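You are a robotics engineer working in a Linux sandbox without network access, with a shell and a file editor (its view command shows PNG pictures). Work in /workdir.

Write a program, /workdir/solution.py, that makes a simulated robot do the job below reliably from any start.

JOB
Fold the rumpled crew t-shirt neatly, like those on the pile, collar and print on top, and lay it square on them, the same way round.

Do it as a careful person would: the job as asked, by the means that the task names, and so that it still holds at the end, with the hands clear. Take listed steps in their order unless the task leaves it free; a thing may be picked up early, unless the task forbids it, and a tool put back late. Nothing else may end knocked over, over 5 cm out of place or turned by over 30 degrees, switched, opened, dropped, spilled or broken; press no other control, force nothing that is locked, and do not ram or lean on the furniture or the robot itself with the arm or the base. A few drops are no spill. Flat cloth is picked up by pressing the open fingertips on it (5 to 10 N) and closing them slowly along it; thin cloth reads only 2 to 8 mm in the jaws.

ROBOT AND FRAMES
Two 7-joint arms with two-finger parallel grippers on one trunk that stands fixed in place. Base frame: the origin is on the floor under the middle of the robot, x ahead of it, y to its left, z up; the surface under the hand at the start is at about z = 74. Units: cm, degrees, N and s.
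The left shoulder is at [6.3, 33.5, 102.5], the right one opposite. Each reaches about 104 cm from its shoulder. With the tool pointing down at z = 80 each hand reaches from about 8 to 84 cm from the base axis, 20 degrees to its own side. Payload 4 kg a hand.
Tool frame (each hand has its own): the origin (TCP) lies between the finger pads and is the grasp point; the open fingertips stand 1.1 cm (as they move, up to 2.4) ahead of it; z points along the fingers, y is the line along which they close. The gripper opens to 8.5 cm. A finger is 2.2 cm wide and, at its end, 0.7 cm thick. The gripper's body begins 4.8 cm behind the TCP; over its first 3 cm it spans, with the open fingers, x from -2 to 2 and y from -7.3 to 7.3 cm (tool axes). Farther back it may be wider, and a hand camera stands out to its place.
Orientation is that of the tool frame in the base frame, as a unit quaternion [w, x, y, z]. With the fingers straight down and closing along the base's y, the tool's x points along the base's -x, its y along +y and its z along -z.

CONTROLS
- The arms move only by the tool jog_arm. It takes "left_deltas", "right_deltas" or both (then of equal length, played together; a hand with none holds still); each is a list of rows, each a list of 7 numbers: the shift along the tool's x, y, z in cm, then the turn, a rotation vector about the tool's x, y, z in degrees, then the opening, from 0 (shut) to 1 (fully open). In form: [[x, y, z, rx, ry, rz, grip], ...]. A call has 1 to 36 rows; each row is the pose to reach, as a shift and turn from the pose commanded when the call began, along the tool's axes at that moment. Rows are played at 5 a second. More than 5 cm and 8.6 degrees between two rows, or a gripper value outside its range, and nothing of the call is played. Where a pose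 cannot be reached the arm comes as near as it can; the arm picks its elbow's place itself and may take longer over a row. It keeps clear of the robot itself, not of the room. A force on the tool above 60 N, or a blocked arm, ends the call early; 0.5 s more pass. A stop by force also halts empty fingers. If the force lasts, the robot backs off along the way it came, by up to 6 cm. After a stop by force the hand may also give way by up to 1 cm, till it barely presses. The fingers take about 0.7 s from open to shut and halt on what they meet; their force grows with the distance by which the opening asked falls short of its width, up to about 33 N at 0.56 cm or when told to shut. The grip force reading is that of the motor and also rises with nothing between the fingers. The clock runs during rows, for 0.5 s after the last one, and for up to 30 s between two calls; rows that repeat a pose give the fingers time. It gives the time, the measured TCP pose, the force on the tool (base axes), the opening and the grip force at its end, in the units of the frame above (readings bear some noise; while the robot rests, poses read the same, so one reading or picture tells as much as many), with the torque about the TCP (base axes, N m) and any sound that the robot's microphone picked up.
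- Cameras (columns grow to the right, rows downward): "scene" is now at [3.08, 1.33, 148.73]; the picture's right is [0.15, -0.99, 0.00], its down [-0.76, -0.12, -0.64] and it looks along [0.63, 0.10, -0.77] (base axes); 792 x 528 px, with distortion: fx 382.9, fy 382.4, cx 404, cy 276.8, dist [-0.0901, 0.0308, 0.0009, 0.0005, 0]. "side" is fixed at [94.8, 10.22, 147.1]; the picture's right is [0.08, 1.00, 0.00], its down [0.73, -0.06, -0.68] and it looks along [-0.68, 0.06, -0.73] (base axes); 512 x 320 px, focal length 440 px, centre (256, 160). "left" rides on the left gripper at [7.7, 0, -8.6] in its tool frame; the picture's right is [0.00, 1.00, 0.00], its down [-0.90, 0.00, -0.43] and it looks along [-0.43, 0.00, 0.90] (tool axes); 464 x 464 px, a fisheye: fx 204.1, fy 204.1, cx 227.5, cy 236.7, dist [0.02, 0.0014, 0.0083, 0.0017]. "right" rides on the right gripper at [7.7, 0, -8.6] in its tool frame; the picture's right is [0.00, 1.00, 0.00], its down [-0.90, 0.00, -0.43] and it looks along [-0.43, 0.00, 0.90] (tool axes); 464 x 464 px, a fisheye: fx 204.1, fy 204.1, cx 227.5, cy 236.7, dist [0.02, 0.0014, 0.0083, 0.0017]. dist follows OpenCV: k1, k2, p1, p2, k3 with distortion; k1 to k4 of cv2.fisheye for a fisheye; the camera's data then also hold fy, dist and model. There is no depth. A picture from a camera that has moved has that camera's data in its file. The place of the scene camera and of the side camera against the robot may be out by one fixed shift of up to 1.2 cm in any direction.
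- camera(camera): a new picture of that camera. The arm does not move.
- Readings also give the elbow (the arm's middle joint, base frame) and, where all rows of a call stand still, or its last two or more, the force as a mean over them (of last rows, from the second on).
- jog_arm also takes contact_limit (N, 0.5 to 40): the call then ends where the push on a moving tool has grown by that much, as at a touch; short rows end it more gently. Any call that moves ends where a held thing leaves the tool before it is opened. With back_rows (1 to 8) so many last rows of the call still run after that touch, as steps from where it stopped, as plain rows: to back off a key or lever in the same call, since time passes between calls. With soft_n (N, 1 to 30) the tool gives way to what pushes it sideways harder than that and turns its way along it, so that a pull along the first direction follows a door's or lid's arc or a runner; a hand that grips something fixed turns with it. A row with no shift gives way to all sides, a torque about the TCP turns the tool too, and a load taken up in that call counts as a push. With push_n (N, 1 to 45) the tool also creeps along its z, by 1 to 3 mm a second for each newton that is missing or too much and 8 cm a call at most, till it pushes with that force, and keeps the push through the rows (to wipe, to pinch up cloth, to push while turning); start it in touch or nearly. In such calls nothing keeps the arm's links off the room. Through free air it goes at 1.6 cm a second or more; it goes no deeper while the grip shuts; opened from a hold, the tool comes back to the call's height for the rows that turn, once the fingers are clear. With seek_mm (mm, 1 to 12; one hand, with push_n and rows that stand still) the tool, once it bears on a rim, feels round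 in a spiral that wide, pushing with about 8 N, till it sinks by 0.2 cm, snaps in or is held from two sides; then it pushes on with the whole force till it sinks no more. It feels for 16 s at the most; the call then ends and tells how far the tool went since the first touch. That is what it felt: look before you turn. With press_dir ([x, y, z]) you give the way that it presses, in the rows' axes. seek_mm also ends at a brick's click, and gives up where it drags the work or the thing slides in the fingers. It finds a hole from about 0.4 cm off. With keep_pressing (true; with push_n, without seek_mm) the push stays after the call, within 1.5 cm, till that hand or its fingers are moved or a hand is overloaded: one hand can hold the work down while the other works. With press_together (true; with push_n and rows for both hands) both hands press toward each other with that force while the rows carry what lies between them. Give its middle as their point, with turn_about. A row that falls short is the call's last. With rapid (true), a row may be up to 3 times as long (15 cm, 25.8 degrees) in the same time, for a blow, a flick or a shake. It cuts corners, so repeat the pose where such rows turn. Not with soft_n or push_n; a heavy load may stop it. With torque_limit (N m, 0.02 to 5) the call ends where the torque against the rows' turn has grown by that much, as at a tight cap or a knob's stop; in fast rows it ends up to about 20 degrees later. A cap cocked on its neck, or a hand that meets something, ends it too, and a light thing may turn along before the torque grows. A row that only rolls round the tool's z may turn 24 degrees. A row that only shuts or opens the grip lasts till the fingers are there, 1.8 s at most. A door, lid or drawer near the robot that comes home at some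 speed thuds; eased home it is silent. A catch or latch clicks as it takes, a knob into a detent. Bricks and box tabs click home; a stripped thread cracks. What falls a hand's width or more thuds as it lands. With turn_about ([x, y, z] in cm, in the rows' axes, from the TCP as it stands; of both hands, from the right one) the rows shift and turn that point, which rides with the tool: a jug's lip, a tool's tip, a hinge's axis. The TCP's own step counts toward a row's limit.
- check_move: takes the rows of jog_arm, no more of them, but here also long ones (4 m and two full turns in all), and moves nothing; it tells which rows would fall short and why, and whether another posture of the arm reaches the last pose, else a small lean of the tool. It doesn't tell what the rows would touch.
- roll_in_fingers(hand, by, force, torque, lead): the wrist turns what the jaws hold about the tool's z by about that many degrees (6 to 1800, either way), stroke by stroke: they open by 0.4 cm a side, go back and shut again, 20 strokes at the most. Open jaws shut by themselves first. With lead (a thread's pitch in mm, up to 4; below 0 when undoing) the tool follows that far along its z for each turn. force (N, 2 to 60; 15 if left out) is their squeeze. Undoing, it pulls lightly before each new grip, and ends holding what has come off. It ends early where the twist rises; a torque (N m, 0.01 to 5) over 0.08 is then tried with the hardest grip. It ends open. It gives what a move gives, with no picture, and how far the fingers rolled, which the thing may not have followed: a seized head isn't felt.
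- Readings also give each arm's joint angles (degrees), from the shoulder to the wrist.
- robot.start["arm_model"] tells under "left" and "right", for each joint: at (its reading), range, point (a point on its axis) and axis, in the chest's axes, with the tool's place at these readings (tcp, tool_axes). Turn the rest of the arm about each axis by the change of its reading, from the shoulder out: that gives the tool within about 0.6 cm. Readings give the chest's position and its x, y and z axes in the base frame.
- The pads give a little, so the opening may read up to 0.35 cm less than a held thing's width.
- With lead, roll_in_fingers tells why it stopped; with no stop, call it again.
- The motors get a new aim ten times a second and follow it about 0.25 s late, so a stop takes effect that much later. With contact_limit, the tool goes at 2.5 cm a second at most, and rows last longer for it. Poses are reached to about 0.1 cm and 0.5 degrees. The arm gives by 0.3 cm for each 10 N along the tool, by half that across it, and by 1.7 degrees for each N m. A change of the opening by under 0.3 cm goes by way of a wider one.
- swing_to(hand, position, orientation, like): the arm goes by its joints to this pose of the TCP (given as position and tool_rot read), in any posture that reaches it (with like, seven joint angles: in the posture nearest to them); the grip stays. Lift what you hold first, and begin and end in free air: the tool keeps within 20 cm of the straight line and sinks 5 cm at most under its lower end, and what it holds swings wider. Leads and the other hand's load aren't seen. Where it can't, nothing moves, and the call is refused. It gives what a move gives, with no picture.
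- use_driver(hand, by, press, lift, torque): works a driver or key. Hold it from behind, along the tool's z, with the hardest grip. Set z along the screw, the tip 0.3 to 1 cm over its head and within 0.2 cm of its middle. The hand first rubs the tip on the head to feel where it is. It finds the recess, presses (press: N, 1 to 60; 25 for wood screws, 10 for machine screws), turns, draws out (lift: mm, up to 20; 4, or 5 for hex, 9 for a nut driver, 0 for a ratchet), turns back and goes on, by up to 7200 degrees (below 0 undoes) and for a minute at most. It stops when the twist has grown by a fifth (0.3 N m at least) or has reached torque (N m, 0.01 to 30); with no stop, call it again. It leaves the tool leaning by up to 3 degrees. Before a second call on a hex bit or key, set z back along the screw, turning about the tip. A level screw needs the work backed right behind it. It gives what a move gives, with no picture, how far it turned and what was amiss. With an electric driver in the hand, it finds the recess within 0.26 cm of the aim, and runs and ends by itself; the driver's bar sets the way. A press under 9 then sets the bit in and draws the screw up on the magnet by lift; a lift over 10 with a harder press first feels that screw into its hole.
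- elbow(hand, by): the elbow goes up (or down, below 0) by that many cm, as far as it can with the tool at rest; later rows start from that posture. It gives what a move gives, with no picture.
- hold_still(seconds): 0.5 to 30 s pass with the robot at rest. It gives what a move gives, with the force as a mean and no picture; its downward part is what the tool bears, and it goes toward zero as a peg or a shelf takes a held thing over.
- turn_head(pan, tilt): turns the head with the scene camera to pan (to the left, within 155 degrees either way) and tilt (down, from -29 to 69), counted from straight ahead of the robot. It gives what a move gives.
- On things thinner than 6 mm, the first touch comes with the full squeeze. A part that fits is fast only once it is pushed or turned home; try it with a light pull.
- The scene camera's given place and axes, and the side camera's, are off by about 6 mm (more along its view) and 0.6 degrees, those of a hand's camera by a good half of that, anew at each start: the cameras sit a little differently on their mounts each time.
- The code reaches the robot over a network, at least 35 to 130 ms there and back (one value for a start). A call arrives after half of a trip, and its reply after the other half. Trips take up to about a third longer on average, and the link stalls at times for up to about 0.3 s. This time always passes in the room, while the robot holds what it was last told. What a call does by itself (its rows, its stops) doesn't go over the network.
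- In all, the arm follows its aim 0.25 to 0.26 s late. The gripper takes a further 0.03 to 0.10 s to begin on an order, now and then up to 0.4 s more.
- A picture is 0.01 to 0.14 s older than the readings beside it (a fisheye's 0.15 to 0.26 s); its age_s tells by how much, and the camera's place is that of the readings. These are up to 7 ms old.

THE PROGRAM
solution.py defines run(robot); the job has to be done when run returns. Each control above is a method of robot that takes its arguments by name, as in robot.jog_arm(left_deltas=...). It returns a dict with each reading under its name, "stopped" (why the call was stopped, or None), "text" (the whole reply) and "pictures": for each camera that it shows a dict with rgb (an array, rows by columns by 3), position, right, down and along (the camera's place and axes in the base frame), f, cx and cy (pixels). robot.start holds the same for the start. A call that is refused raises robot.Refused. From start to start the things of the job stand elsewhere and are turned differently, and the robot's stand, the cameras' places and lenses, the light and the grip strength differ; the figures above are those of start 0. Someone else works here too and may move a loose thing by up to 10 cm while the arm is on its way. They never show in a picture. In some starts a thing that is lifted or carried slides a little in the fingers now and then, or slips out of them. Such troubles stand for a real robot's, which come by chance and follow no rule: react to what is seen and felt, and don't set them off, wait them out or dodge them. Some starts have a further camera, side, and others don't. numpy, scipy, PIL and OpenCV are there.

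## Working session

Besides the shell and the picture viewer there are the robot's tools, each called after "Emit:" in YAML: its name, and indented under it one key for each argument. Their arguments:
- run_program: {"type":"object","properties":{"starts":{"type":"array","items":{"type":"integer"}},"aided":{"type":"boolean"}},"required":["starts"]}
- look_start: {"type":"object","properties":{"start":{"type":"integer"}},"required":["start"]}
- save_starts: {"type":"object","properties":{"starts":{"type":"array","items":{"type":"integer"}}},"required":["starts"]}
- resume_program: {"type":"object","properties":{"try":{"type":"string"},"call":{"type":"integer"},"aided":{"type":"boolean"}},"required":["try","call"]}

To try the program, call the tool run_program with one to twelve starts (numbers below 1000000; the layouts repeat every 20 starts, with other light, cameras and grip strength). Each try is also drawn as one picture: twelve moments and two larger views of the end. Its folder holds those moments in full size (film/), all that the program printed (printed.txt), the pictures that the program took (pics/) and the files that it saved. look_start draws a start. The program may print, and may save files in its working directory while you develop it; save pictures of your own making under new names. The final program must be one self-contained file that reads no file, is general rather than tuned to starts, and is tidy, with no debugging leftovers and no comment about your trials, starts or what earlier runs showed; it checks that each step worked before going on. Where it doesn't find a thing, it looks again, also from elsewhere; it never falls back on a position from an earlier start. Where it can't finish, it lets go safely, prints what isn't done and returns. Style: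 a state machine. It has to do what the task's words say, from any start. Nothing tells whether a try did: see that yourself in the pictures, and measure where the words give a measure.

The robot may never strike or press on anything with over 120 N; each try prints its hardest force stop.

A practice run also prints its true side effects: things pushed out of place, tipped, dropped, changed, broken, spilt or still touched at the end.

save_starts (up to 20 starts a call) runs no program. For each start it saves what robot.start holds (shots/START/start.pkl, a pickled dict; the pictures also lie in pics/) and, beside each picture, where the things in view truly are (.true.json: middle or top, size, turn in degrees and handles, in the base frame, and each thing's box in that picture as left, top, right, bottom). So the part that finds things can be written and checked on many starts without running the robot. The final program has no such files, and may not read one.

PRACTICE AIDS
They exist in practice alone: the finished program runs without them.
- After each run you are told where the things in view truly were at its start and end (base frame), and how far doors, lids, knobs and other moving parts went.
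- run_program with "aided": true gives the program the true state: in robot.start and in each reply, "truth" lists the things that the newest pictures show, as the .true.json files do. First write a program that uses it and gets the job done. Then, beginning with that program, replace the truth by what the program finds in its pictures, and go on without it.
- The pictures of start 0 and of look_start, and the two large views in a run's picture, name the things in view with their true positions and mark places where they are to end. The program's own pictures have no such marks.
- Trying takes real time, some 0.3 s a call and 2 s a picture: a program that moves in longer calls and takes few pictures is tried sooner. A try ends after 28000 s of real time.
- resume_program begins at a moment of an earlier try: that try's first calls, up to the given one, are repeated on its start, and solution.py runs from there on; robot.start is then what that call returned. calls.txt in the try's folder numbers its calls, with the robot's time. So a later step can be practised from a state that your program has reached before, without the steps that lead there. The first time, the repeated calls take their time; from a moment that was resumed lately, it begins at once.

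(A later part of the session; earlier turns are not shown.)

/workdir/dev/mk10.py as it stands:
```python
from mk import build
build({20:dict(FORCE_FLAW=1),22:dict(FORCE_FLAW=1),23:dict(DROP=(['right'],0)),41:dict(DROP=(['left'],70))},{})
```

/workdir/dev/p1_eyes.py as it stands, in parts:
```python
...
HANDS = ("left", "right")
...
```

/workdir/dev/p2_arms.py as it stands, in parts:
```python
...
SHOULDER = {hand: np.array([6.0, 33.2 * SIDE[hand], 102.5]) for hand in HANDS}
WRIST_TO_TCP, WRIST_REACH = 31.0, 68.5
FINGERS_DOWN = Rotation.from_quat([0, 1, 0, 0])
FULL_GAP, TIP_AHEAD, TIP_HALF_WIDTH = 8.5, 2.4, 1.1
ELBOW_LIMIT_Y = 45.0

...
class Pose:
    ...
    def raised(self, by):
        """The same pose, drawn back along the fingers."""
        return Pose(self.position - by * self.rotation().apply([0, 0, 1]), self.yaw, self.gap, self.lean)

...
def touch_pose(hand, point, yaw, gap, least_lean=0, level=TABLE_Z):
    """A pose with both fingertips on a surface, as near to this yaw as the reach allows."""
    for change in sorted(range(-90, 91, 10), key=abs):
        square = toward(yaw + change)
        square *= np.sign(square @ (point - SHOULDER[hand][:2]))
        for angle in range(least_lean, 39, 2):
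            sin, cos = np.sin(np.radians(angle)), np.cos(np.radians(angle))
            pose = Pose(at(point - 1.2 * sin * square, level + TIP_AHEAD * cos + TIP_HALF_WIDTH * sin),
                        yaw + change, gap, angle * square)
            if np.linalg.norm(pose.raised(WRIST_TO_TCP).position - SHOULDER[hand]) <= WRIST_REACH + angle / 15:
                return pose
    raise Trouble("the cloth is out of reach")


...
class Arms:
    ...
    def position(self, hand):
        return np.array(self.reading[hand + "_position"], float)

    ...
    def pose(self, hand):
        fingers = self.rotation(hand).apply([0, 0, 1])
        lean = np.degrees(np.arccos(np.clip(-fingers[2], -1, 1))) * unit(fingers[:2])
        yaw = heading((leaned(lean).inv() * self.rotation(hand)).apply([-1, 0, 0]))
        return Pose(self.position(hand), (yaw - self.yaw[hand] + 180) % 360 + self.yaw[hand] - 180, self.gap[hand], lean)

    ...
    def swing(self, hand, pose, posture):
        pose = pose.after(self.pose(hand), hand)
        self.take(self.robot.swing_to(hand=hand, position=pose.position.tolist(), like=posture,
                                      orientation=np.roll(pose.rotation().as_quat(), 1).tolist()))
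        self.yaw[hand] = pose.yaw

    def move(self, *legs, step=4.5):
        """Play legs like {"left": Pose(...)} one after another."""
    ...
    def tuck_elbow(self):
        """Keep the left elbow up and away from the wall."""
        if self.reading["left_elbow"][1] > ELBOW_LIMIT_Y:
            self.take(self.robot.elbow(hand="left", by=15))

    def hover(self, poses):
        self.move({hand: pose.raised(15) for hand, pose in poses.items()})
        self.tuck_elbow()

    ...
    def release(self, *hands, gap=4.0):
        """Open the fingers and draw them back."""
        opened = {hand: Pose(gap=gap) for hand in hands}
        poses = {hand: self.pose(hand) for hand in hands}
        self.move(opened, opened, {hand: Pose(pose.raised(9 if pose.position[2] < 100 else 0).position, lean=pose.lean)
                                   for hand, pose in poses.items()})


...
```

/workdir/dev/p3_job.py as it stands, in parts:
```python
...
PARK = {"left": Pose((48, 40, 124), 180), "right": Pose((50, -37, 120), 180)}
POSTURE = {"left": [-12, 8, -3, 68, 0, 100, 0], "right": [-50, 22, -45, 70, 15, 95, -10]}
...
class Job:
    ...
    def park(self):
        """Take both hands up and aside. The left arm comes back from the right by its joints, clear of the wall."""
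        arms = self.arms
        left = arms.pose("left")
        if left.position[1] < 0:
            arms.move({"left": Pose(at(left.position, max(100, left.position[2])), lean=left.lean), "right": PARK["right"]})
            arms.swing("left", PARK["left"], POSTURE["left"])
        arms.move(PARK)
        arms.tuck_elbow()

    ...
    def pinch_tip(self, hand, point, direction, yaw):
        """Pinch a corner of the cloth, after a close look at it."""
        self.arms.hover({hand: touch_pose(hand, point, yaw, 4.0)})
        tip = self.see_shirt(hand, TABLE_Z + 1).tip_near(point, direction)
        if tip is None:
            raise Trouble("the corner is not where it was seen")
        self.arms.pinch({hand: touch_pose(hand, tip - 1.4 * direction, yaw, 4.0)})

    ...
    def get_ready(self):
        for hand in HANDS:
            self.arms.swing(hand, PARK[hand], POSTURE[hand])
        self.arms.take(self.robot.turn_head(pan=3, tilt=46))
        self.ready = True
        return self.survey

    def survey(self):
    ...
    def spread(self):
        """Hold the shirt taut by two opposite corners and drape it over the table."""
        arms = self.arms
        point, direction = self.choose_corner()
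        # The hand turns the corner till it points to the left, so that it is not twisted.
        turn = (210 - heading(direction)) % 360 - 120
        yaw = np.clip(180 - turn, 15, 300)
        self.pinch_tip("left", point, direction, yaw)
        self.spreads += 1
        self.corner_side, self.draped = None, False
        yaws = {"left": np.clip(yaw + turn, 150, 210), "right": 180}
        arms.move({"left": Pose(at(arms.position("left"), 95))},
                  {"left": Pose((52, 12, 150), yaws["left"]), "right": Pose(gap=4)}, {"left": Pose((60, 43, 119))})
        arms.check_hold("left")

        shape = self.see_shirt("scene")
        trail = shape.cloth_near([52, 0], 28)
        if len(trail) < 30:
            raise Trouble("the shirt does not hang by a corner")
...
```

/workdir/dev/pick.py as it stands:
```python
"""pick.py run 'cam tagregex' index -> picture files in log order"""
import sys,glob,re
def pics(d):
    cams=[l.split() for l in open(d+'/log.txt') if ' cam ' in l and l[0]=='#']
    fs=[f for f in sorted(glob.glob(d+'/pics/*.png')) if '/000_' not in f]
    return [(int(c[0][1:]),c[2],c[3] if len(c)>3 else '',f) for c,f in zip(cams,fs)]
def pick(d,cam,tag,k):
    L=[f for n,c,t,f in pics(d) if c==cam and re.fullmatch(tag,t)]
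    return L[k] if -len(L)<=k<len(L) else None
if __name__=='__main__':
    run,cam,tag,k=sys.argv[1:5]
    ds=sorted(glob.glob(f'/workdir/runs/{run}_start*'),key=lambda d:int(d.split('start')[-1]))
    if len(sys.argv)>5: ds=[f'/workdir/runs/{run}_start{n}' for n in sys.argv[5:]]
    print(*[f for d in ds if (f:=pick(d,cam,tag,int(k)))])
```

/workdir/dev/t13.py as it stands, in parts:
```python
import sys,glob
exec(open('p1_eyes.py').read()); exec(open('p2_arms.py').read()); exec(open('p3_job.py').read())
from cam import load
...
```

```bash
cd /workdir/dev; grep -n -B8 -A8 "joint angles" p3_v9.py p2_v9.py | head -80; ls /workdir/runs; grep -h "survey" /workdir/runs/009_start*/log.txt | grep jog_a | awk '{print}' | sed 's/.*| l/l/' | grep -o "q\[[^]]*\]" | paste - - | sort | uniq -c | sort -k1,1nr | head -30
```

```text
p3_v9.py-44-        return View(self.robot.camera(camera=camera)["pictures"][camera], self.cast[camera])
p3_v9.py-45-
p3_v9.py-46-    def see_shirt(self, camera, z=TABLE_Z + 0.3):
p3_v9.py-47-        return Shape(self.look(camera), self.pile, z)
p3_v9.py-48-
p3_v9.py-49-    def park(self):
p3_v9.py-50-        self.arms.move(PARK)
p3_v9.py-51-        for hand in HANDS:
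p3_v9.py:52:            if np.abs(np.subtract(self.arms.reading[hand + "_joint angles"], POSTURE[hand])[:3]).max() > 55:
p3_v9.py-53-                self.arms.swing(hand, PARK[hand], POSTURE[hand])
p3_v9.py-54-        self.arms.tuck_elbow()
p3_v9.py-55-
p3_v9.py-56-    def locate_pile(self):
p3_v9.py-57-        """Look for the pile with the right hand's camera, if need be from other places."""
p3_v9.py-58-        for shift in ((0, 0, 0), (6, 12, 6), (-6, -6, 6)):
p3_v9.py-59-            if any(shift):
p3_v9.py-60-                self.arms.move({"right": Pose(np.add(PARK["right"].position, shift))})
003_start0
004_start0
004_start3
004_start5
005_start0
005_start1
005_start10
005_start11
005_start2
005_start3
005_start4
005_start5
005_start6
005_start7
005_start8
005_start9
006_start0
006_start1
006_start10
006_start11
006_start2
006_start3
006_start4
006_start5
006_start6
006_start7
006_start8
006_start9
007_start0
007_start1
007_start10
007_start11
007_start2
007_start3
007_start4
007_start5
007_start6
007_start7
007_start8
007_start9
008_start0
008_start1
008_start10
008_start11
008_start2
008_start3
008_start4
008_start5
008_start6
008_start7
008_start8
008_start9
009_start0
009_start1
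009_start10
009_start11
009_start2
009_start3
009_start4
009_start5
009_start6
009_start7
009_start8
009_start9
      2 q[-11, 5, -1, 67, 0, 90, 9]	q[-39, 15, -49, 66, 13, 92, -5]
      1 q[-1, 5, 9, 66, -1, 91, 10]	q[-20, 11, -19, 66, 4, 91, 1]
      1 q[-10, 5, 0, 67, 0, 90, 9]	q[-36, 14, -44, 66, 12, 92, -4]
      1 q[-10, 5, 0, 67, 0, 90, 9]	q[-38, 14, -47, 68, 12, 91, -5]
      1 q[-11, 5, 0, 67, 0, 91, 11]	q[-38, 14, -46, 67, 12, 92, -4]
      1 q[-12, 5, -2, 67, 0, 91, 10]	q[-39, 15, -48, 66, 13, 91, -5]
      1 q[-12, 5, -3, 67, 0, 91, 9]	q[-39, 15, -49, 66, 13, 92, -6]
      1 q[-13, 5, -4, 67, 0, 90, 9]	q[-39, 15, -48, 66, 13, 91, -5]
      1 q[-14, 5, -4, 67, 0, 90, 9]	q[-37, 14, -44, 66, 12, 91, -4]
      1 q[-14, 5, -5, 66, 0, 91, 9]	q[-38, 15, -48, 66, 13, 92, -5]
      1 q[-14, 5, -5, 66, 0, 91, 9]	q[-39, 15, -49, 66, 14, 92, -5]
      1 q[-14, 5, -5, 67, 0, 91, 9]	q[-37, 15, -46, 66, 13, 92, -4]
      1 q[-14, 5, -5, 67, 1, 90, 8]	q[-35, 14, -43, 66, 12, 92, -4]
      1 q[-14, 5, -6, 67, 1, 91, 8]	q[-39, 15, -49, 66, 13, 92, -6]
      1 q[-15, 5, -7, 66, 0, 91, 9]	q[-39, 15, -48, 66, 13, 91, -5]
      1 q[-17, 5, -9, 67, 1, 91, 8]	q[-39, 15, -48, 66, 13, 92, -5]
      1 q[-19, 5, -11, 66, 1, 91, 8]	q[-38, 14, -47, 66, 13, 91, -5]
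      1 q[-21, 5, -13, 66, 1, 91, 8]	q[-38, 15, -48, 66, 13, 92, -5]
      1 q[-3, 5, 7, 67, -1, 91, 10]	q[-30, 12, -34, 66, 8, 91, -2]
      1 q[-4, 5, 5, 67, 0, 91, 9]	q[-23, 11, -24, 67, 5, 91, 0]
      1 q[-4, 5, 6, 66, 0, 91, 10]	q[-11, 11, -8, 67, 1, 91, 3]
      1 q[-4, 5, 6, 67, 0, 91, 10]	q[-21, 11, -21, 67, 4, 91, 1]
      1 q[-4, 5, 6, 67, 0, 91, 10]	q[-31, 13, -36, 65, 9, 92, -2]
      1 q[-4, 5, 6, 68, -1, 90, 10]	q[-30, 13, -36, 66, 9, 92, -2]
      1 q[-4, 5, 6, 68, -1, 90, 11]	q[-31, 13, -36, 66, 9, 91, -2]
      1 q[-62, 27, -98, 66, 39, 101, -20]	q[-16, 11, -14, 67, 3, 91, 2]
      1 q[-7, 5, 2, 66, 0, 91, 9]	q[-27, 13, -30, 65, 8, 92, -1]
      1 q[-8, 5, 2, 68, 0, 90, 10]	q[-35, 13, -40, 67, 10, 90, -2]
      1 q[-9, 5, 0, 66, 0, 91, 9]	q[-37, 14, -45, 65, 12, 93, -4]
      1 q[-9, 5, 0, 67, 0, 90, 10]	q[-38, 14, -47, 66, 12, 92, -5]
```

```bash
cd /workdir/dev; python3 - <<'EOF'
import re
a=open('p2_arms.py').read()
a=a.replace('''ELBOW_LIMIT_Y = 45.0''','''ELBOW_LIMIT_Y, WRIST_LIMIT_Y = 45.0, 47.0''')
a=a.replace('''as near to this yaw as the reach allows."""''','''as near to this yaw as the reach and the wall allow."""''')
a=a.replace('''            if np.linalg.norm(pose.raised(WRIST_TO_TCP).position - SHOULDER[hand]) <= WRIST_REACH + angle / 15:
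                return pose''','''            if pose.raised(WRIST_TO_TCP + HOVER).position[1] > max(point[1], WRIST_LIMIT_Y) + 0.1:
                break
            if np.linalg.norm(pose.raised(WRIST_TO_TCP).position - SHOULDER[hand]) <= WRIST_REACH + angle / 15:
                return pose''')
a=a.replace('FULL_GAP, TIP_AHEAD, TIP_HALF_WIDTH = 8.5, 2.4, 1.1','FULL_GAP, TIP_AHEAD, TIP_HALF_WIDTH, HOVER = 8.5, 2.4, 1.1, 15.0')
a=a.replace('pose.raised(15) for hand','pose.raised(HOVER) for hand')
a=a.replace('''pose.raised(9 if pose.position[2] < 100 else 0)''','''pose.raised(7 if pose.position[2] < 100 else 0)''')
open('p2_arms.py','w').write(a)
j=open('p3_job.py').read()
j=j.replace('''        arms = self.arms
        left = arms.pose("left")
        if left.position[1] < 0:''','''        arms, self.ready = self.arms, False
        left = arms.pose("left")
        if left.position[1] < 0:''')
j=j.replace('''        arms.move(PARK)
        arms.tuck_elbow()
''','''        arms.move(PARK)
        for hand in HANDS:
            if np.abs(np.subtract(arms.reading[hand + "_joint angles"], POSTURE[hand])[:3]).max() > 55:
                arms.swing(hand, PARK[hand], POSTURE[hand])
        arms.tuck_elbow()
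        self.ready = True
''')
j=j.replace('''        self.ready = True
        return self.survey
''','''        return self.survey
''')
j=j.replace('''        yaw = np.clip(180 - turn, 15, 300)
        self.pinch_tip("left", point, direction, yaw)
''','''        self.pinch_tip("left", point, direction, np.clip(180 - turn, 15, 300))
''')
j=j.replace('''np.clip(yaw + turn, 150, 210)''','''np.clip(arms.pose("left").yaw + turn, 150, 210)''')
open('p3_job.py','w').write(j)
EOF
python3 mk10.py; for a in "0 56 -30 -10 4" "1 51 -39 11 1" "2 56.5 -39 -11 1" "3 51 -29 11 6"; do echo "== $a"; python3 dry.py $a 2>&1 | cut -c1-170 | uniq | head -70; done
```

```text
== 0 56 -30 -10 4
get ready
survey
spread
  corner [90. 45.]
survey
spread
  corner [44. -9.]
survey
spread
  corner [36. 41.]
survey
spread
  corner [66. 24.]
survey
fold in half
survey
fold sides onto pile
  !! arms near 16.4 L 2.2 [47.0, -0.0, 109.0] R 1.2 [52.0, -15.0, 115.0] tcp [44.0, -11.0, 89.0] relbow [44.0, -18.0, 113.0]
inspect
done: the shirt is folded and lies square on the pile
== 1 51 -39 11 1
get ready
survey
spread
  corner [90. 45.]
survey
fold in half
survey
fold sides onto pile
  !! arms near 16.0 L 2.7 [33.0, -27.0, 138.0] R 1.3 [29.0, -38.0, 148.0] tcp [34.0, -33.0, 132.0] relbow [19.0, -39.0, 142.0]
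  !! arms near 13.4 L 2.4 [36.0, -40.0, 115.0] R 0.7 [26.0, -45.0, 123.0] tcp [38.0, -54.0, 106.0] relbow [33.0, -49.0, 130.0]
inspect
done: the shirt is folded and lies square on the pile
== 2 56.5 -39 -11 1
get ready
survey
spread
  corner [90. 45.]
survey
fold in half
survey
fold sides onto pile
  !! arms near 16.9 L 1.9 [48.0, -12.0, 115.0] R 1.3 [53.0, -27.0, 121.0] tcp [43.0, -27.0, 88.0] relbow [43.0, -30.0, 123.0]
  !! arms near 17.1 L 2.2 [48.0, -8.0, 111.0] R 1.3 [54.0, -22.0, 119.0] tcp [45.0, -20.0, 89.0] relbow [44.0, -25.0, 120.0]
inspect
done: the shirt is folded and lies square on the pile
== 3 51 -29 11 6
get ready
survey
spread
  corner [90. 45.]
survey
spread
  corner [44. -9.]
survey
spread
  corner [36. 41.]
survey
spread
  corner [66. 24.]
survey
spread
  corner [58. -8.]
survey
spread
  corner [51.5  1. ]
  !! short/jump right 0.0 [ 43. -30. 121.] [-68.   7. -81.  76.   9.  91. -11.] 25.0
survey
fold in half
survey
fold sides onto pile
  !! arms near 14.0 L 2.5 [37.0, -36.0, 119.0] R 0.8 [28.0, -43.0, 127.0] tcp [38.0, -46.0, 109.0] relbow [33.0, -45.0, 132.0]
inspect
done: the shirt is folded and lies square on the pile
```

Emit:
run_program:
  starts: [12,13,14,15,16,17,18,19,20,22,23,41]
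  aided: true

```text
start 12: the program ran to its end; ended at 150 s after 73 calls; force stops 0; side effects: none; picture: runs/010_start12/film.png
truly, at the start (base frame, cm): blue crew t-shirt middle [57.7, 14.8, 78.4], its own corners (two of the hem, then the upper outer ends) [[48.3, 13.9, 74.4], [58.7, 16.6, 74.2], [49.6, 2.2, 75.2], [50.8, 20.7, 74.1]], the middle of its top edge [68.6, 11.6, 74.5], 12% lying open; folded crew t-shirt middle [53.1, -29.1, 77.7], turned -82.0 degrees
truly, at the end (base frame, cm): blue crew t-shirt middle [51.8, -28.5, 79.8], its own corners (two of the hem, then the upper outer ends) [[67.5, -23.6, 79.1], [69.6, -38.0, 78.9], [52.2, -27.2, 78.9], [58.1, -31.4, 78.9]], the middle of its top edge [66.8, -26.5, 80.0], 30% lying open; folded crew t-shirt middle [53.1, -29.1, 77.7], turned -82.0 degrees; folded crew t-shirt middle [53.3, -27.9, 75.7], turned -85.0 degrees
get ready
survey
spread
survey
fold in half
survey
fold sides onto pile
inspect
done: the shirt is folded and lies square on the pile

start 13: the program ran to its end; ended at 412 s after 187 calls; force stops 0; side effects: none; picture: runs/010_start13/film.png
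truly, at the start (base frame, cm): blue crew t-shirt middle [57.7, 14.7, 78.4], its own corners (two of the hem, then the upper outer ends) [[48.3, 13.9, 74.4], [58.7, 16.6, 74.2], [49.6, 2.2, 75.2], [50.8, 20.7, 74.1]], the middle of its top edge [68.6, 11.6, 74.5], 12% lying open; folded crew t-shirt middle [53.9, -36.2, 77.7], turned -92.0 degrees; folded crew t-shirt middle [54.4, -36.2, 75.7], turned -95.0 degrees; shirt board middle [53.7, -36.0, 74.4], turned -93.0 degrees
truly, at the end (base frame, cm): blue crew t-shirt middle [54.3, 26.7, 76.6], its own corners (two of the hem, then the upper outer ends) [[53.0, 8.0, 74.2], [52.9, 18.8, 74.1], [65.8, 36.3, 74.1], [51.1, 20.7, 74.1]], the middle of its top edge [56.5, 44.0, 74.5], 22% lying open; folded crew t-shirt middle [53.9, -36.2, 77.7], turned -92.0 degrees; folded crew t-shirt middle [54.4, -36.2, 75.7], turned -95.0 degrees
get ready
survey
spread
  trouble: the corner is not where it was seen
recover
survey
spread
  trouble: the corner is not where it was seen
recover
survey
spread
  trouble: the corner is not where it was seen
recover
survey
spread
  trouble: the corner is not where it was seen
recover
survey
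spread
  trouble: the corner is not where it was seen
recover
survey
spread
  trouble: the corner is not where it was seen
recover
survey
spread
  trouble: the corner is not where it was seen
recover
survey
spread
  trouble: the corner is not where it was seen
recover
survey
spread
  trouble: the corner is not where it was seen
recover
survey
give up
NOT DONE: the shirt is not folded and lying square on the pile

start 14: the program ran to its end; ended at 146 s after 72 calls; force stops 0; side effects: none; picture: runs/010_start14/film.png
truly, at the start (base frame, cm): blue crew t-shirt middle [57.7, 14.7, 78.4], its own corners (two of the hem, then the upper outer ends) [[48.3, 13.9, 74.4], [58.7, 16.6, 74.2], [49.6, 2.2, 75.2], [50.8, 20.7, 74.1]], the middle of its top edge [68.6, 11.6, 74.5], 12% lying open; folded crew t-shirt middle [55.8, -30.5, 77.7], turned -99.0 degrees; folded crew t-shirt middle [56.2, -30.3, 75.7], turned -102.0 degrees; shirt board middle [55.7, -30.3, 74.4], turned -101.0 degrees
truly, at the end (base frame, cm): blue crew t-shirt middle [56.1, -30.1, 80.0], its own corners (two of the hem, then the upper outer ends) [[68.8, -33.8, 78.9], [69.0, -45.5, 78.6], [59.1, -27.4, 78.8], [62.4, -34.4, 79.4]], the middle of its top edge [71.5, -34.1, 79.4], 28% lying open; folded crew t-shirt middle [55.8, -30.5, 77.7], turned -99.0 degrees
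get ready
survey
spread
survey
fold in half
survey
fold sides onto pile
inspect
done: the shirt is folded and lies square on the pile

start 15: the program ran to its end; ended at 135 s after 69 calls; force stops 0; side effects: none; picture: runs/010_start15/film.png
truly, at the start (base frame, cm): blue crew t-shirt middle [59.3, 10.2, 78.4], its own corners (two of the hem, then the upper outer ends) [[68.7, 11.0, 74.4], [58.3, 8.4, 74.2], [67.4, 22.8, 75.2], [66.2, 4.3, 74.1]], the middle of its top edge [48.4, 13.4, 74.5], 12% lying open; folded crew t-shirt middle [55.7, -38.5, 77.7], turned -88.0 degrees; folded crew t-shirt middle [56.2, -38.0, 75.7], turned -91.0 degrees; shirt board middle [55.5, -38.3, 74.4], turned -90.0 degrees
truly, at the end (base frame, cm): blue crew t-shirt middle [55.2, -38.3, 80.1], its own corners (two of the hem, then the upper outer ends) [[69.2, -31.7, 78.9], [69.8, -45.3, 78.8], [58.9, -37.0, 78.8], [58.1, -39.4, 80.3]], the middle of its top edge [71.7, -38.4, 79.3], 28% lying open; folded crew t-shirt middle [55.7, -38.5, 77.7], turned -88.0 degrees; folded crew t-shirt middle [56.2, -38.0, 75.7], turned -91.0 degrees
get ready
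survey
spread
survey
fold in half
survey
fold sides onto pile
inspect
done: the shirt is folded and lies square on the pile

start 16: the program ran to its end; ended at 152 s after 72 calls; force stops 0; side effects: none; picture: runs/010_start16/film.png
truly, at the start (base frame, cm): blue crew t-shirt middle [57.7, 14.8, 78.4], its own corners (two of the hem, then the upper outer ends) [[48.3, 13.9, 74.4], [58.7, 16.6, 74.2], [49.6, 2.2, 75.2], [50.8, 20.7, 74.1]], the middle of its top edge [68.6, 11.6, 74.5], 12% lying open
truly, at the end (base frame, cm): blue crew t-shirt middle [52.2, -40.4, 80.0], its own corners (two of the hem, then the upper outer ends) [[65.9, -33.5, 78.9], [67.4, -46.5, 78.9], [55.4, -38.1, 78.8], [57.4, -43.1, 80.3]], the middle of its top edge [68.1, -39.7, 79.4], 29% lying open; folded crew t-shirt middle [52.4, -39.5, 77.7], turned -85.0 degrees; folded crew t-shirt middle [52.8, -38.6, 75.7], turned -88.0 degrees
get ready
survey
spread
survey
fold in half
survey
fold sides onto pile
inspect
done: the shirt is folded and lies square on the pile

start 17: the program ran to its end; ended at 137 s after 70 calls; force stops 0; side effects: none; picture: runs/010_start17/film.png
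truly, at the start (base frame, cm): blue crew t-shirt middle [59.3, 10.2, 78.4], its own corners (two of the hem, then the upper outer ends) [[68.7, 11.0, 74.4], [58.3, 8.4, 74.2], [67.4, 22.8, 75.2], [66.2, 4.3, 74.1]], the middle of its top edge [48.4, 13.4, 74.5], 12% lying open; folded crew t-shirt middle [55.6, -36.0, 77.7], turned -99.0 degrees; folded crew t-shirt middle [56.0, -35.8, 75.7], turned -101.0 degrees; shirt board middle [55.5, -35.7, 74.4], turned -100.0 degrees
truly, at the end (base frame, cm): blue crew t-shirt middle [55.2, -35.5, 80.0], its own corners (two of the hem, then the upper outer ends) [[73.7, -33.0, 78.9], [69.8, -47.2, 78.8], [59.1, -33.6, 78.8], [59.2, -38.8, 79.2]], the middle of its top edge [69.5, -38.1, 79.6], 29% lying open; folded crew t-shirt middle [55.6, -36.0, 77.7], turned -99.0 degrees; folded crew t-shirt middle [56.0, -35.8, 75.7], turned -101.0 degrees
get ready
survey
spread
survey
fold in half
survey
fold sides onto pile
inspect
done: the shirt is folded and lies square on the pile

start 18: the program ran to its end; ended at 143 s after 73 calls; force stops 0; side effects: none; picture: runs/010_start18/film.png
truly, at the start (base frame, cm): blue crew t-shirt middle [57.7, 14.8, 78.4], its own corners (two of the hem, then the upper outer ends) [[48.3, 13.9, 74.4], [58.7, 16.6, 74.2], [49.6, 2.2, 75.2], [50.8, 20.7, 74.1]], the middle of its top edge [68.6, 11.6, 74.5], 12% lying open; folded crew t-shirt middle [54.8, -35.6, 77.7], turned -84.0 degrees; folded crew t-shirt middle [55.1, -34.6, 75.7], turned -86.0 degrees; shirt board middle [54.6, -35.4, 74.4], turned -85.0 degrees
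truly, at the end (base frame, cm): blue crew t-shirt middle [53.9, -34.9, 80.1], its own corners (two of the hem, then the upper outer ends) [[70.3, -25.4, 78.9], [69.6, -42.5, 78.8], [54.1, -32.1, 78.8], [61.6, -33.5, 78.8]], the middle of its top edge [69.4, -36.4, 79.4], 29% lying open; folded crew t-shirt middle [54.8, -35.6, 77.7], turned -84.0 degrees; folded crew t-shirt middle [55.1, -34.6, 75.7], turned -86.0 degrees
get ready
survey
spread
survey
fold in half
survey
fold sides onto pile
inspect
done: the shirt is folded and lies square on the pile

start 19: the program ran to its end; ended at 146 s after 71 calls; force stops 0; side effects: none; picture: runs/010_start19/film.png
truly, at the start (base frame, cm): blue crew t-shirt middle [57.7, 14.8, 78.4], its own corners (two of the hem, then the upper outer ends) [[48.3, 13.9, 74.4], [58.7, 16.6, 74.2], [49.6, 2.2, 75.2], [50.8, 20.7, 74.1]], the middle of its top edge [68.6, 11.6, 74.5], 12% lying open
truly, at the end (base frame, cm): blue crew t-shirt middle [52.0, -37.5, 79.9], its own corners (two of the hem, then the upper outer ends) [[69.0, -33.3, 78.9], [63.8, -44.8, 78.9], [55.7, -36.0, 78.8], [58.0, -41.0, 79.8]], the middle of its top edge [68.4, -39.3, 79.2], 29% lying open; folded crew t-shirt middle [53.6, -37.4, 77.7], turned -94.0 degrees; folded crew t-shirt middle [54.1, -37.5, 75.7], turned -96.0 degrees
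get ready
survey
spread
survey
fold in half
survey
fold sides onto pile
inspect
done: the shirt is folded and lies square on the pile

start 20: the program ran to its end; ended at 422 s after 223 calls; force stops 0; side effects: none; picture: runs/010_start20/film.png
truly, at the start (base frame, cm): blue crew t-shirt middle [57.7, 14.7, 78.4], its own corners (two of the hem, then the upper outer ends) [[48.3, 13.9, 74.4], [58.7, 16.6, 74.2], [49.6, 2.2, 75.2], [50.8, 20.7, 74.1]], the middle of its top edge [68.6, 11.6, 74.5], 12% lying open; folded crew t-shirt middle [54.3, -33.7, 77.7], turned -79.0 degrees; folded crew t-shirt middle [54.5, -32.5, 75.7], turned -82.0 degrees; shirt board middle [54.1, -33.5, 74.4], turned -81.0 degrees
truly, at the end (base frame, cm): blue crew t-shirt middle [53.2, -34.3, 80.3], its own corners (two of the hem, then the upper outer ends) [[65.9, -29.8, 79.4], [68.4, -37.2, 78.9], [58.0, -33.5, 78.8], [54.9, -35.5, 81.0]], the middle of its top edge [67.8, -32.2, 79.1], 28% lying open; folded crew t-shirt middle [54.3, -33.7, 77.7], turned -79.0 degrees; folded crew t-shirt middle [54.5, -32.5, 75.7], turned -82.0 degrees
get ready
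survey
spread
survey
fold in half
survey
fold sides onto pile
inspect
  flaw: forced
take off pile
  trouble: stopped in row 10 (right hand): the held thing left the tool; the commanded pose is now the measured one
recover
survey
spread
survey
spread
survey
spread
survey
spread
survey
fold in half
survey
fold sides onto pile
inspect
done: the shirt is folded and lies square on the pile

start 22: the program ran to its end; ended at 452 s after 230 calls; force stops 0; side effects: none; picture: runs/010_start22/film.png
truly, at the start (base frame, cm): blue crew t-shirt middle [59.3, 10.2, 78.4], its own corners (two of the hem, then the upper outer ends) [[68.7, 11.0, 74.4], [58.3, 8.4, 74.2], [67.4, 22.8, 75.2], [66.2, 4.3, 74.1]], the middle of its top edge [48.4, 13.4, 74.5], 12% lying open
truly, at the end (base frame, cm): blue crew t-shirt middle [51.2, -36.7, 80.3], its own corners (two of the hem, then the upper outer ends) [[69.0, -33.4, 79.4], [65.7, -49.0, 78.9], [46.2, -35.4, 79.3], [59.9, -36.9, 79.8]], the middle of its top edge [61.6, -39.7, 79.7], 29% lying open; folded crew t-shirt middle [53.5, -36.6, 77.7], turned -90.0 degrees; folded crew t-shirt middle [54.1, -36.4, 75.7], turned -93.0 degrees
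get ready
survey
spread
survey
fold in half
survey
fold sides onto pile
inspect
  flaw: forced
take off pile
  trouble: stopped in row 3 (right hand): the held thing left the tool; the commanded pose is now the measured one
recover
survey
inspect
  flaw: the print is partly covered
take off pile
survey
spread
survey
spread
survey
spread
survey
spread
survey
fold in half
survey
fold sides onto pile
inspect
done: the shirt is folded and lies square on the pile

start 23: the program ran to its end; ended at 407 s after 213 calls; force stops 0; side effects: none; picture: runs/010_start23/film.png
truly, at the start (base frame, cm): blue crew t-shirt middle [57.7, 14.7, 78.4], its own corners (two of the hem, then the upper outer ends) [[48.3, 13.9, 74.4], [58.7, 16.6, 74.2], [49.6, 2.2, 75.2], [50.8, 20.7, 74.1]], the middle of its top edge [68.6, 11.6, 74.5], 12% lying open; folded crew t-shirt middle [56.4, -33.1, 77.7], turned -96.0 degrees; folded crew t-shirt middle [56.9, -33.3, 75.7], turned -99.0 degrees
truly, at the end (base frame, cm): blue crew t-shirt middle [55.6, -32.4, 80.0], its own corners (two of the hem, then the upper outer ends) [[72.1, -31.4, 79.8], [70.7, -43.3, 78.9], [56.2, -29.9, 78.8], [63.7, -34.4, 79.3]], the middle of its top edge [69.9, -35.5, 79.4], 29% lying open; folded crew t-shirt middle [56.4, -33.1, 77.7], turned -96.0 degrees; folded crew t-shirt middle [56.9, -33.3, 75.7], turned -99.0 degrees
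get ready
survey
spread
survey
fold in half
  trouble: injected drop
recover
survey
spread
survey
spread
survey
spread
survey
spread
survey
spread
survey
fold in half
survey
fold sides onto pile
inspect
done: the shirt is folded and lies square on the pile

start 41: the program ran to its end; ended at 302 s after 153 calls; force stops 0; side effects: none; picture: runs/010_start41/film.png
truly, at the start (base frame, cm): blue crew t-shirt middle [59.3, 10.2, 78.4], its own corners (two of the hem, then the upper outer ends) [[68.7, 11.0, 74.4], [58.3, 8.4, 74.2], [67.4, 22.8, 75.2], [66.2, 4.3, 74.1]], the middle of its top edge [48.4, 13.4, 74.5], 12% lying open; folded crew t-shirt middle [56.0, -34.1, 77.7], turned -94.0 degrees; folded crew t-shirt middle [56.5, -34.2, 75.7], turned -96.0 degrees; shirt board middle [55.9, -33.8, 74.4], turned -95.0 degrees
truly, at the end (base frame, cm): blue crew t-shirt middle [55.3, -34.1, 80.0], its own corners (two of the hem, then the upper outer ends) [[72.7, -28.0, 78.9], [70.2, -40.7, 78.9], [58.8, -32.1, 79.6], [57.0, -36.3, 79.3]], the middle of its top edge [69.8, -33.8, 80.0], 28% lying open; folded crew t-shirt middle [56.0, -34.1, 77.7], turned -94.0 degrees; folded crew t-shirt middle [56.5, -34.2, 75.7], turned -96.0 degrees
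get ready
survey
spread
survey
fold in half
survey
fold sides onto pile
  trouble: injected drop
recover
survey
spread
survey
spread
survey
fold in half
survey
fold sides onto pile
inspect
done: the shirt is folded and lies square on the pile
```

```bash
cd /workdir/dev; python3 meas.py 010; cut -c1-200 ../runs/010_start13/log.txt | head -60
```

```text
12 u [-14.7  14.4] v [-16.1  16.3] box [-15.5 -16.9] [14.8 16.6] print [-1.9  2.2] 47 area 960
13 u [-12.6  12.8] v [-15.8  16.1] box [-12.9 -16.8] [13.1 16.5] print [0.  0.8] 49 area 814
14 u [-13.9  14.1] v [-16.3  16.2] box [-14.4 -17.4] [14.6 16.5] print [-0.6 -0.3] 53 area 907
15 u [-14.2  14.3] v [-15.7  16.6] box [-14.9 -17. ] [14.7 16.9] print [-0.7  1.1] 49 area 914
16 u [-13.5  15. ] v [-15.7  16.7] box [-14.1 -16.6] [15.5 17. ] print [0.1 0.8] 48 area 934
17 u [-14.8  14.5] v [-15.9  17. ] box [-15.5 -17.4] [15.1 17.4] print [-0.6  1.5] 52 area 971
18 u [-14.7  13.9] v [-15.5  16.4] box [-15.9 -16.5] [14.5 16.7] print [0.6 2. ] 47 area 925
19 u [-13.6  15.1] v [-14.9  16.8] box [-14.3 -15.9] [15.6 18.2] print [-0.3  1.2] 46 area 922
20 u [-13.9  14.2] v [-15.3  16.5] box [-14.9 -15.9] [14.9 17.6] print [-0.3  0.1] 49 area 900
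22 u [-13.6  15.5] v [-15.7  16.7] box [-14.2 -16.7] [17.3 17.9] print [1.  2.2] 48 area 939
23 u [-14.7  14.2] v [-15.9  16.5] box [-15.5 -17.1] [14.6 16.9] print [-0.3  1.6] 50 area 946
41 u [-14.4  15.1] v [-15.2  16.6] box [-15.5 -17.1] [15.6 16.9] print [0.5 1.2] 49 area 949
{}
>> get ready
#1 swing t=9.4 real=7 swing<get_ready | l [48.0, 40.0, 124.0] F[-0.8, 0.3, 0.1] gap 8.53 q[-12, 5, -2, 67, 0, 91, 9] | r [45.2, -8.2, 104.1] F[-0.2, 0.3, -0.4] gap 8.5 q[18, 23, -21, 79, 8, 78, 140] e
      own [[48.3, 13.9, 74.4], [58.7, 16.6, 74.2], [49.6, 2.2, 75.2], [50.8, 20.7, 74.1]] neck [68.6, 11.6, 74.5] open 0.12 top 88.4
#2 swing t=17.5 real=15 swing<get_ready | l [48.0, 40.0, 124.0] F[0.7, -0.7, 0.8] gap 8.53 q[-12, 5, -2, 67, 0, 91, 9] | r [50.0, -37.0, 120.0] F[0.6, -0.3, 0.1] gap 8.5 q[-38, 15, -47, 66, 13, 92, -5
#3 turn_ t=18.7 real=16 get_ready | l [48.0, 40.0, 124.0] F[0.1, 0.7, -0.7] gap 8.53 q[-12, 5, -2, 67, 0, 91, 9] | r [50.0, -37.0, 120.0] F[-0.2, -0.7, -0.2] gap 8.5 q[-38, 15, -47, 66, 13, 92, -5] ey
>> survey
#4 jog_a t=19.5 real=17 park<survey | l [48.0, 40.1, 124.0] F[0.3, 0.8, 0.0] gap 8.53 q[-12, 5, -2, 67, 0, 91, 10] | r [49.9, -37.0, 120.0] F[-0.1, 1.2, 0.1] gap 8.5 q[-38, 15, -47, 66, 13, 92, -5] ey
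#5 cam right locate_pile<survey
pile 53.75 -36.08 0 0 177.95
#6 cam scene survey
>> spread
#7 cam scene choose_corner<spread
#8 cam left choose_corner<spread
#9 cam right choose_corner<spread
#10 jog_a t=26.2 real=30 hover<pinch_tip<spread | l [51.8, 2.4, 91.2] F[-0.1, 0.9, -0.4] gap 4.04 q[13, 45, -40, 74, 29, 70, 110] | r [49.9, -37.0, 120.0] F[0.1, -0.2, 0.4] gap 8.5 q[-38, 15, -47, 66,
#11 cam left pinch_tip<spread
tip [52.0, 2.25] [50.98, 0.26] -110.57
#12 jog_a t=27.7 real=39 pinch<pinch_tip<spread | l [51.6, 1.5, 77.5] F[-0.9, -1.0, 0.3] gap 4.07 q[16, 55, -35, 81, 35, 54, 104] | r [49.9, -37.0, 120.0] F[-0.2, -0.9, -0.1] gap 8.5 q[-38, 15, -47, 6
      own [[48.3, 13.9, 74.4], [58.7, 16.6, 74.2], [49.7, 2.1, 75.2], [50.8, 20.7, 74.1]] neck [68.6, 11.6, 74.5] open 0.12 top 88.4
#13 jog_a t=28.9 real=58 press<pinch<pinch_tip<spread | l [51.6, 1.5, 76.6] F[-0.1, 0.3, 0.1] gap 4.07 q[16, 56, -34, 81, 35, 53, 104] | r [50.0, -37.0, 120.0] F[0.2, 0.3, -0.2] gap 8.5 q[-38, 15, -47
      own [[48.3, 13.9, 74.4], [58.7, 16.6, 74.2], [49.4, 2.2, 74.9], [50.8, 20.7, 74.1]] neck [68.6, 11.6, 74.5] open 0.12 top 88.4
#14 jog_a t=30.1 real=79 press<pinch<pinch_tip<spread | l [51.6, 1.4, 76.5] F[-1.7, 0.1, 5.9] gap 4.07 q[16, 56, -34, 81, 36, 53, 104] | r [49.9, -37.0, 120.0] F[-0.7, 0.6, 0.7] gap 8.5 q[-38, 15, -47
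      own [[48.3, 13.9, 74.4], [58.7, 16.6, 74.2], [49.5, 2.1, 74.7], [50.8, 20.7, 74.1]] neck [68.6, 11.6, 74.5] open 0.12 top 88.4
#15 jog_a t=31.4 real=113 press<pinch<pinch_tip<spread | l [51.7, 1.4, 76.7] F[-0.5, 0.9, 8.6] gap 0.42 q[16, 56, -34, 81, 36, 53, 103] | r [49.9, -37.0, 120.0] F[0.4, -0.1, -1.0] gap 8.5 q[-38, 15, -
      own [[48.3, 13.9, 74.4], [58.8, 16.6, 74.2], [49.7, 0.9, 74.7], [50.8, 20.7, 74.1]] neck [68.6, 11.6, 74.5] open 0.12 top 88.4
#16 jog_a t=39.4 real=249 spread | l [54.5, 21.6, 140.5] F[0.1, -0.4, -0.9] gap 0.34 q[7, 7, -5, 43, 0, 88, -43] | r [50.0, -37.0, 120.0] F[-0.1, 0.1, -0.3] gap 4.04 q[-38, 15, -47, 66, 13, 92, -5] ey
      own [[47.8, 6.7, 74.2], [56.4, 21.2, 84.4], [57.4, 22.4, 139.7], [52.5, 24.7, 74.1]] neck [63.6, 22.9, 107.2] open 0.09 top 140.1
#17 jog_a t=41.3 real=279 spread | l [60.1, 43.3, 118.9] F[-0.7, -1.0, -0.7] gap 0.34 q[-10, 28, 0, 42, 0, 99, -18] | r [50.0, -37.0, 120.0] F[-0.8, -0.3, -0.4] gap 4.04 q[-38, 15, -47, 66, 13, 92, -5
      own [[47.8, 6.8, 74.4], [51.6, 25.1, 75.7], [62.3, 44.5, 117.0], [52.4, 24.4, 74.1]] neck [63.6, 42.1, 84.6] open 0.18 top 118.3
#18 cam scene spread
#19 jog_a t=44.7 real=328 hover<pinch_tip<spread | l [60.1, 43.3, 118.8] F[-0.3, 0.3, -0.7] gap 0.34 q[-10, 28, 0, 42, 0, 99, -18] | r [67.4, -21.3, 91.4] F[0.2, 1.1, 0.2] gap 4.04 q[-5, 56, -45, 53, 
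      own [[47.8, 6.8, 74.4], [51.6, 25.1, 75.7], [62.3, 44.5, 117.0], [52.4, 24.4, 74.1]] neck [63.8, 41.4, 84.6] open 0.18 top 118.3
#20 cam right pinch_tip<spread
tip [67.25, -21.25] None -49.77
>>   trouble: the corner is not where it was seen
>> recover
#21 jog_a t=47.0 real=368 release<recover | l [60.1, 43.4, 118.8] F[-0.3, 0.4, -0.3] gap 0.34 q[-10, 28, 0, 42, 0, 99, -18] | r [67.2, -21.5, 98.4] F[-0.5, -0.1, 0.5] gap 4.04 q[-4, 53, -47, 44, 36, 9
      own [[47.8, 6.8, 74.4], [51.6, 25.1, 75.7], [62.3, 44.5, 117.0], [52.4, 24.4, 74.1]] neck [63.8, 41.4, 84.5] open 0.18 top 118.2
#22 jog_a t=49.2 real=406 recover | l [60.1, 43.4, 118.8] F[0.2, -0.6, -1.3] gap 0.34 q[-10, 28, 0, 42, 0, 99, -18] | r [50.1, -36.7, 120.0] F[0.4, -0.3, 0.5] gap 4.04 q[-38, 15, -49, 66, 14, 92, -6] 
      own [[47.8, 6.8, 74.4], [51.6, 25.1, 75.7], [62.3, 44.5, 117.0], [52.4, 24.4, 74.1]] neck [63.8, 41.5, 84.5] open 0.18 top 118.3
#23 jog_a t=50.0 real=418 trail_onto_table<recover | l [60.1, 43.3, 118.8] F[-0.7, 0.2, 0.0] gap 0.34 q[-10, 28, 0, 42, 0, 99, -18] | r [50.2, -36.6, 120.0] F[-0.5, 0.3, 0.0] gap 4.04 q[-38, 15, -49, 
      own [[47.8, 6.8, 74.4], [51.6, 25.1, 75.7], [62.3, 44.5, 117.0], [52.4, 24.4, 74.1]] neck [63.8, 41.4, 84.5] open 0.18 top 118.2
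#24 jog_a t=53.1 real=463 trail_onto_table<recover | l [54.0, -10.1, 140.1] F[-0.2, -1.0, -1.2] gap 0.34 q[35, 17, -12, 42, 6, 66, -44] | r [50.2, -36.6, 120.0] F[0.4, -0.1, 0.5] gap 4.04 q[-38, 15, -
      own [[49.1, -17.2, 74.3], [56.1, -12.8, 84.1], [57.0, -10.8, 140.0], [52.9, -7.5, 74.1]] neck [61.2, -19.2, 107.0] open 0.07 top 140.1
#25 jog_a t=58.1 real=537 trail_onto_table<recover | l [60.2, 41.8, 83.9] F[-0.6, -1.4, -0.6] gap 0.34 q[-11, 43, -3, 81, 2, 54, 7] | r [50.2, -36.7, 120.0] F[-0.2, -0.5, 0.2] gap 4.04 q[-38, 15, -49,
      own [[52.7, 4.6, 74.2], [54.2, 18.6, 77.0], [62.4, 41.8, 81.6], [53.1, 23.0, 74.1]] neck [62.7, 30.2, 75.0] open 0.2 top 83.4
#26 jog_a t=59.9 real=560 release<trail_onto_table<recover | l [60.2, 42.0, 91.0] F[-0.8, -0.2, 0.1] gap 4.02 q[-11, 38, -3, 76, 2, 64, 8] | r [50.2, -36.7, 120.0] F[-0.4, -0.5, -1.0] gap 4.04 q[-38, 
      own [[52.7, 4.6, 74.2], [54.2, 18.6, 77.0], [64.9, 42.7, 74.9], [53.1, 23.0, 74.1]] neck [62.7, 30.2, 75.0] open 0.2 top 82.8
>> survey
#27 jog_a t=62.0 real=568 park<survey | l [48.0, 39.9, 124.0] F[0.9, 0.4, -0.6] gap 4.02 q[-12, 5, -3, 66, 0, 91, 9] | r [49.9, -37.1, 120.0] F[-0.1, -0.6, 0.5] gap 4.04 q[-39, 15, -48, 66, 13, 92, -5
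      own [[52.7, 4.6, 74.2], [54.2, 18.6, 77.0], [64.9, 42.7, 74.8], [53.1, 23.0, 74.1]] neck [62.7, 30.2, 75.0] open 0.2 top 82.8
#28 cam right locate_pile<survey
pile 53.8 -35.97 0 0 177.4
#29 cam scene survey
>> spread
#30 jog_a t=67.6 real=575 hover<pinch_tip<spread | l [53.2, 6.8, 91.2] F[-0.4, 0.6, 0.1] gap 4.02 q[8, 43, -38, 77, 27, 68, 115] | r [49.9, -37.2, 120.0] F[-0.5, 0.6, 0.5] gap 4.04 q[-39, 15, -48, 66,
#31 cam left pinch_tip<spread
tip [53.0, 6.75] [52.28, 4.74] -92.13
#32 jog_a t=69.2 real=582 pinch<pinch_tip<spread | l [52.3, 6.2, 77.3] F[0.5, 0.1, -0.3] gap 4.09 q[11, 53, -32, 86, 34, 50, 108] | r [49.9, -37.2, 120.0] F[-0.5, 0.6, 0.2] gap 4.04 q[-39, 15, -48, 66
```

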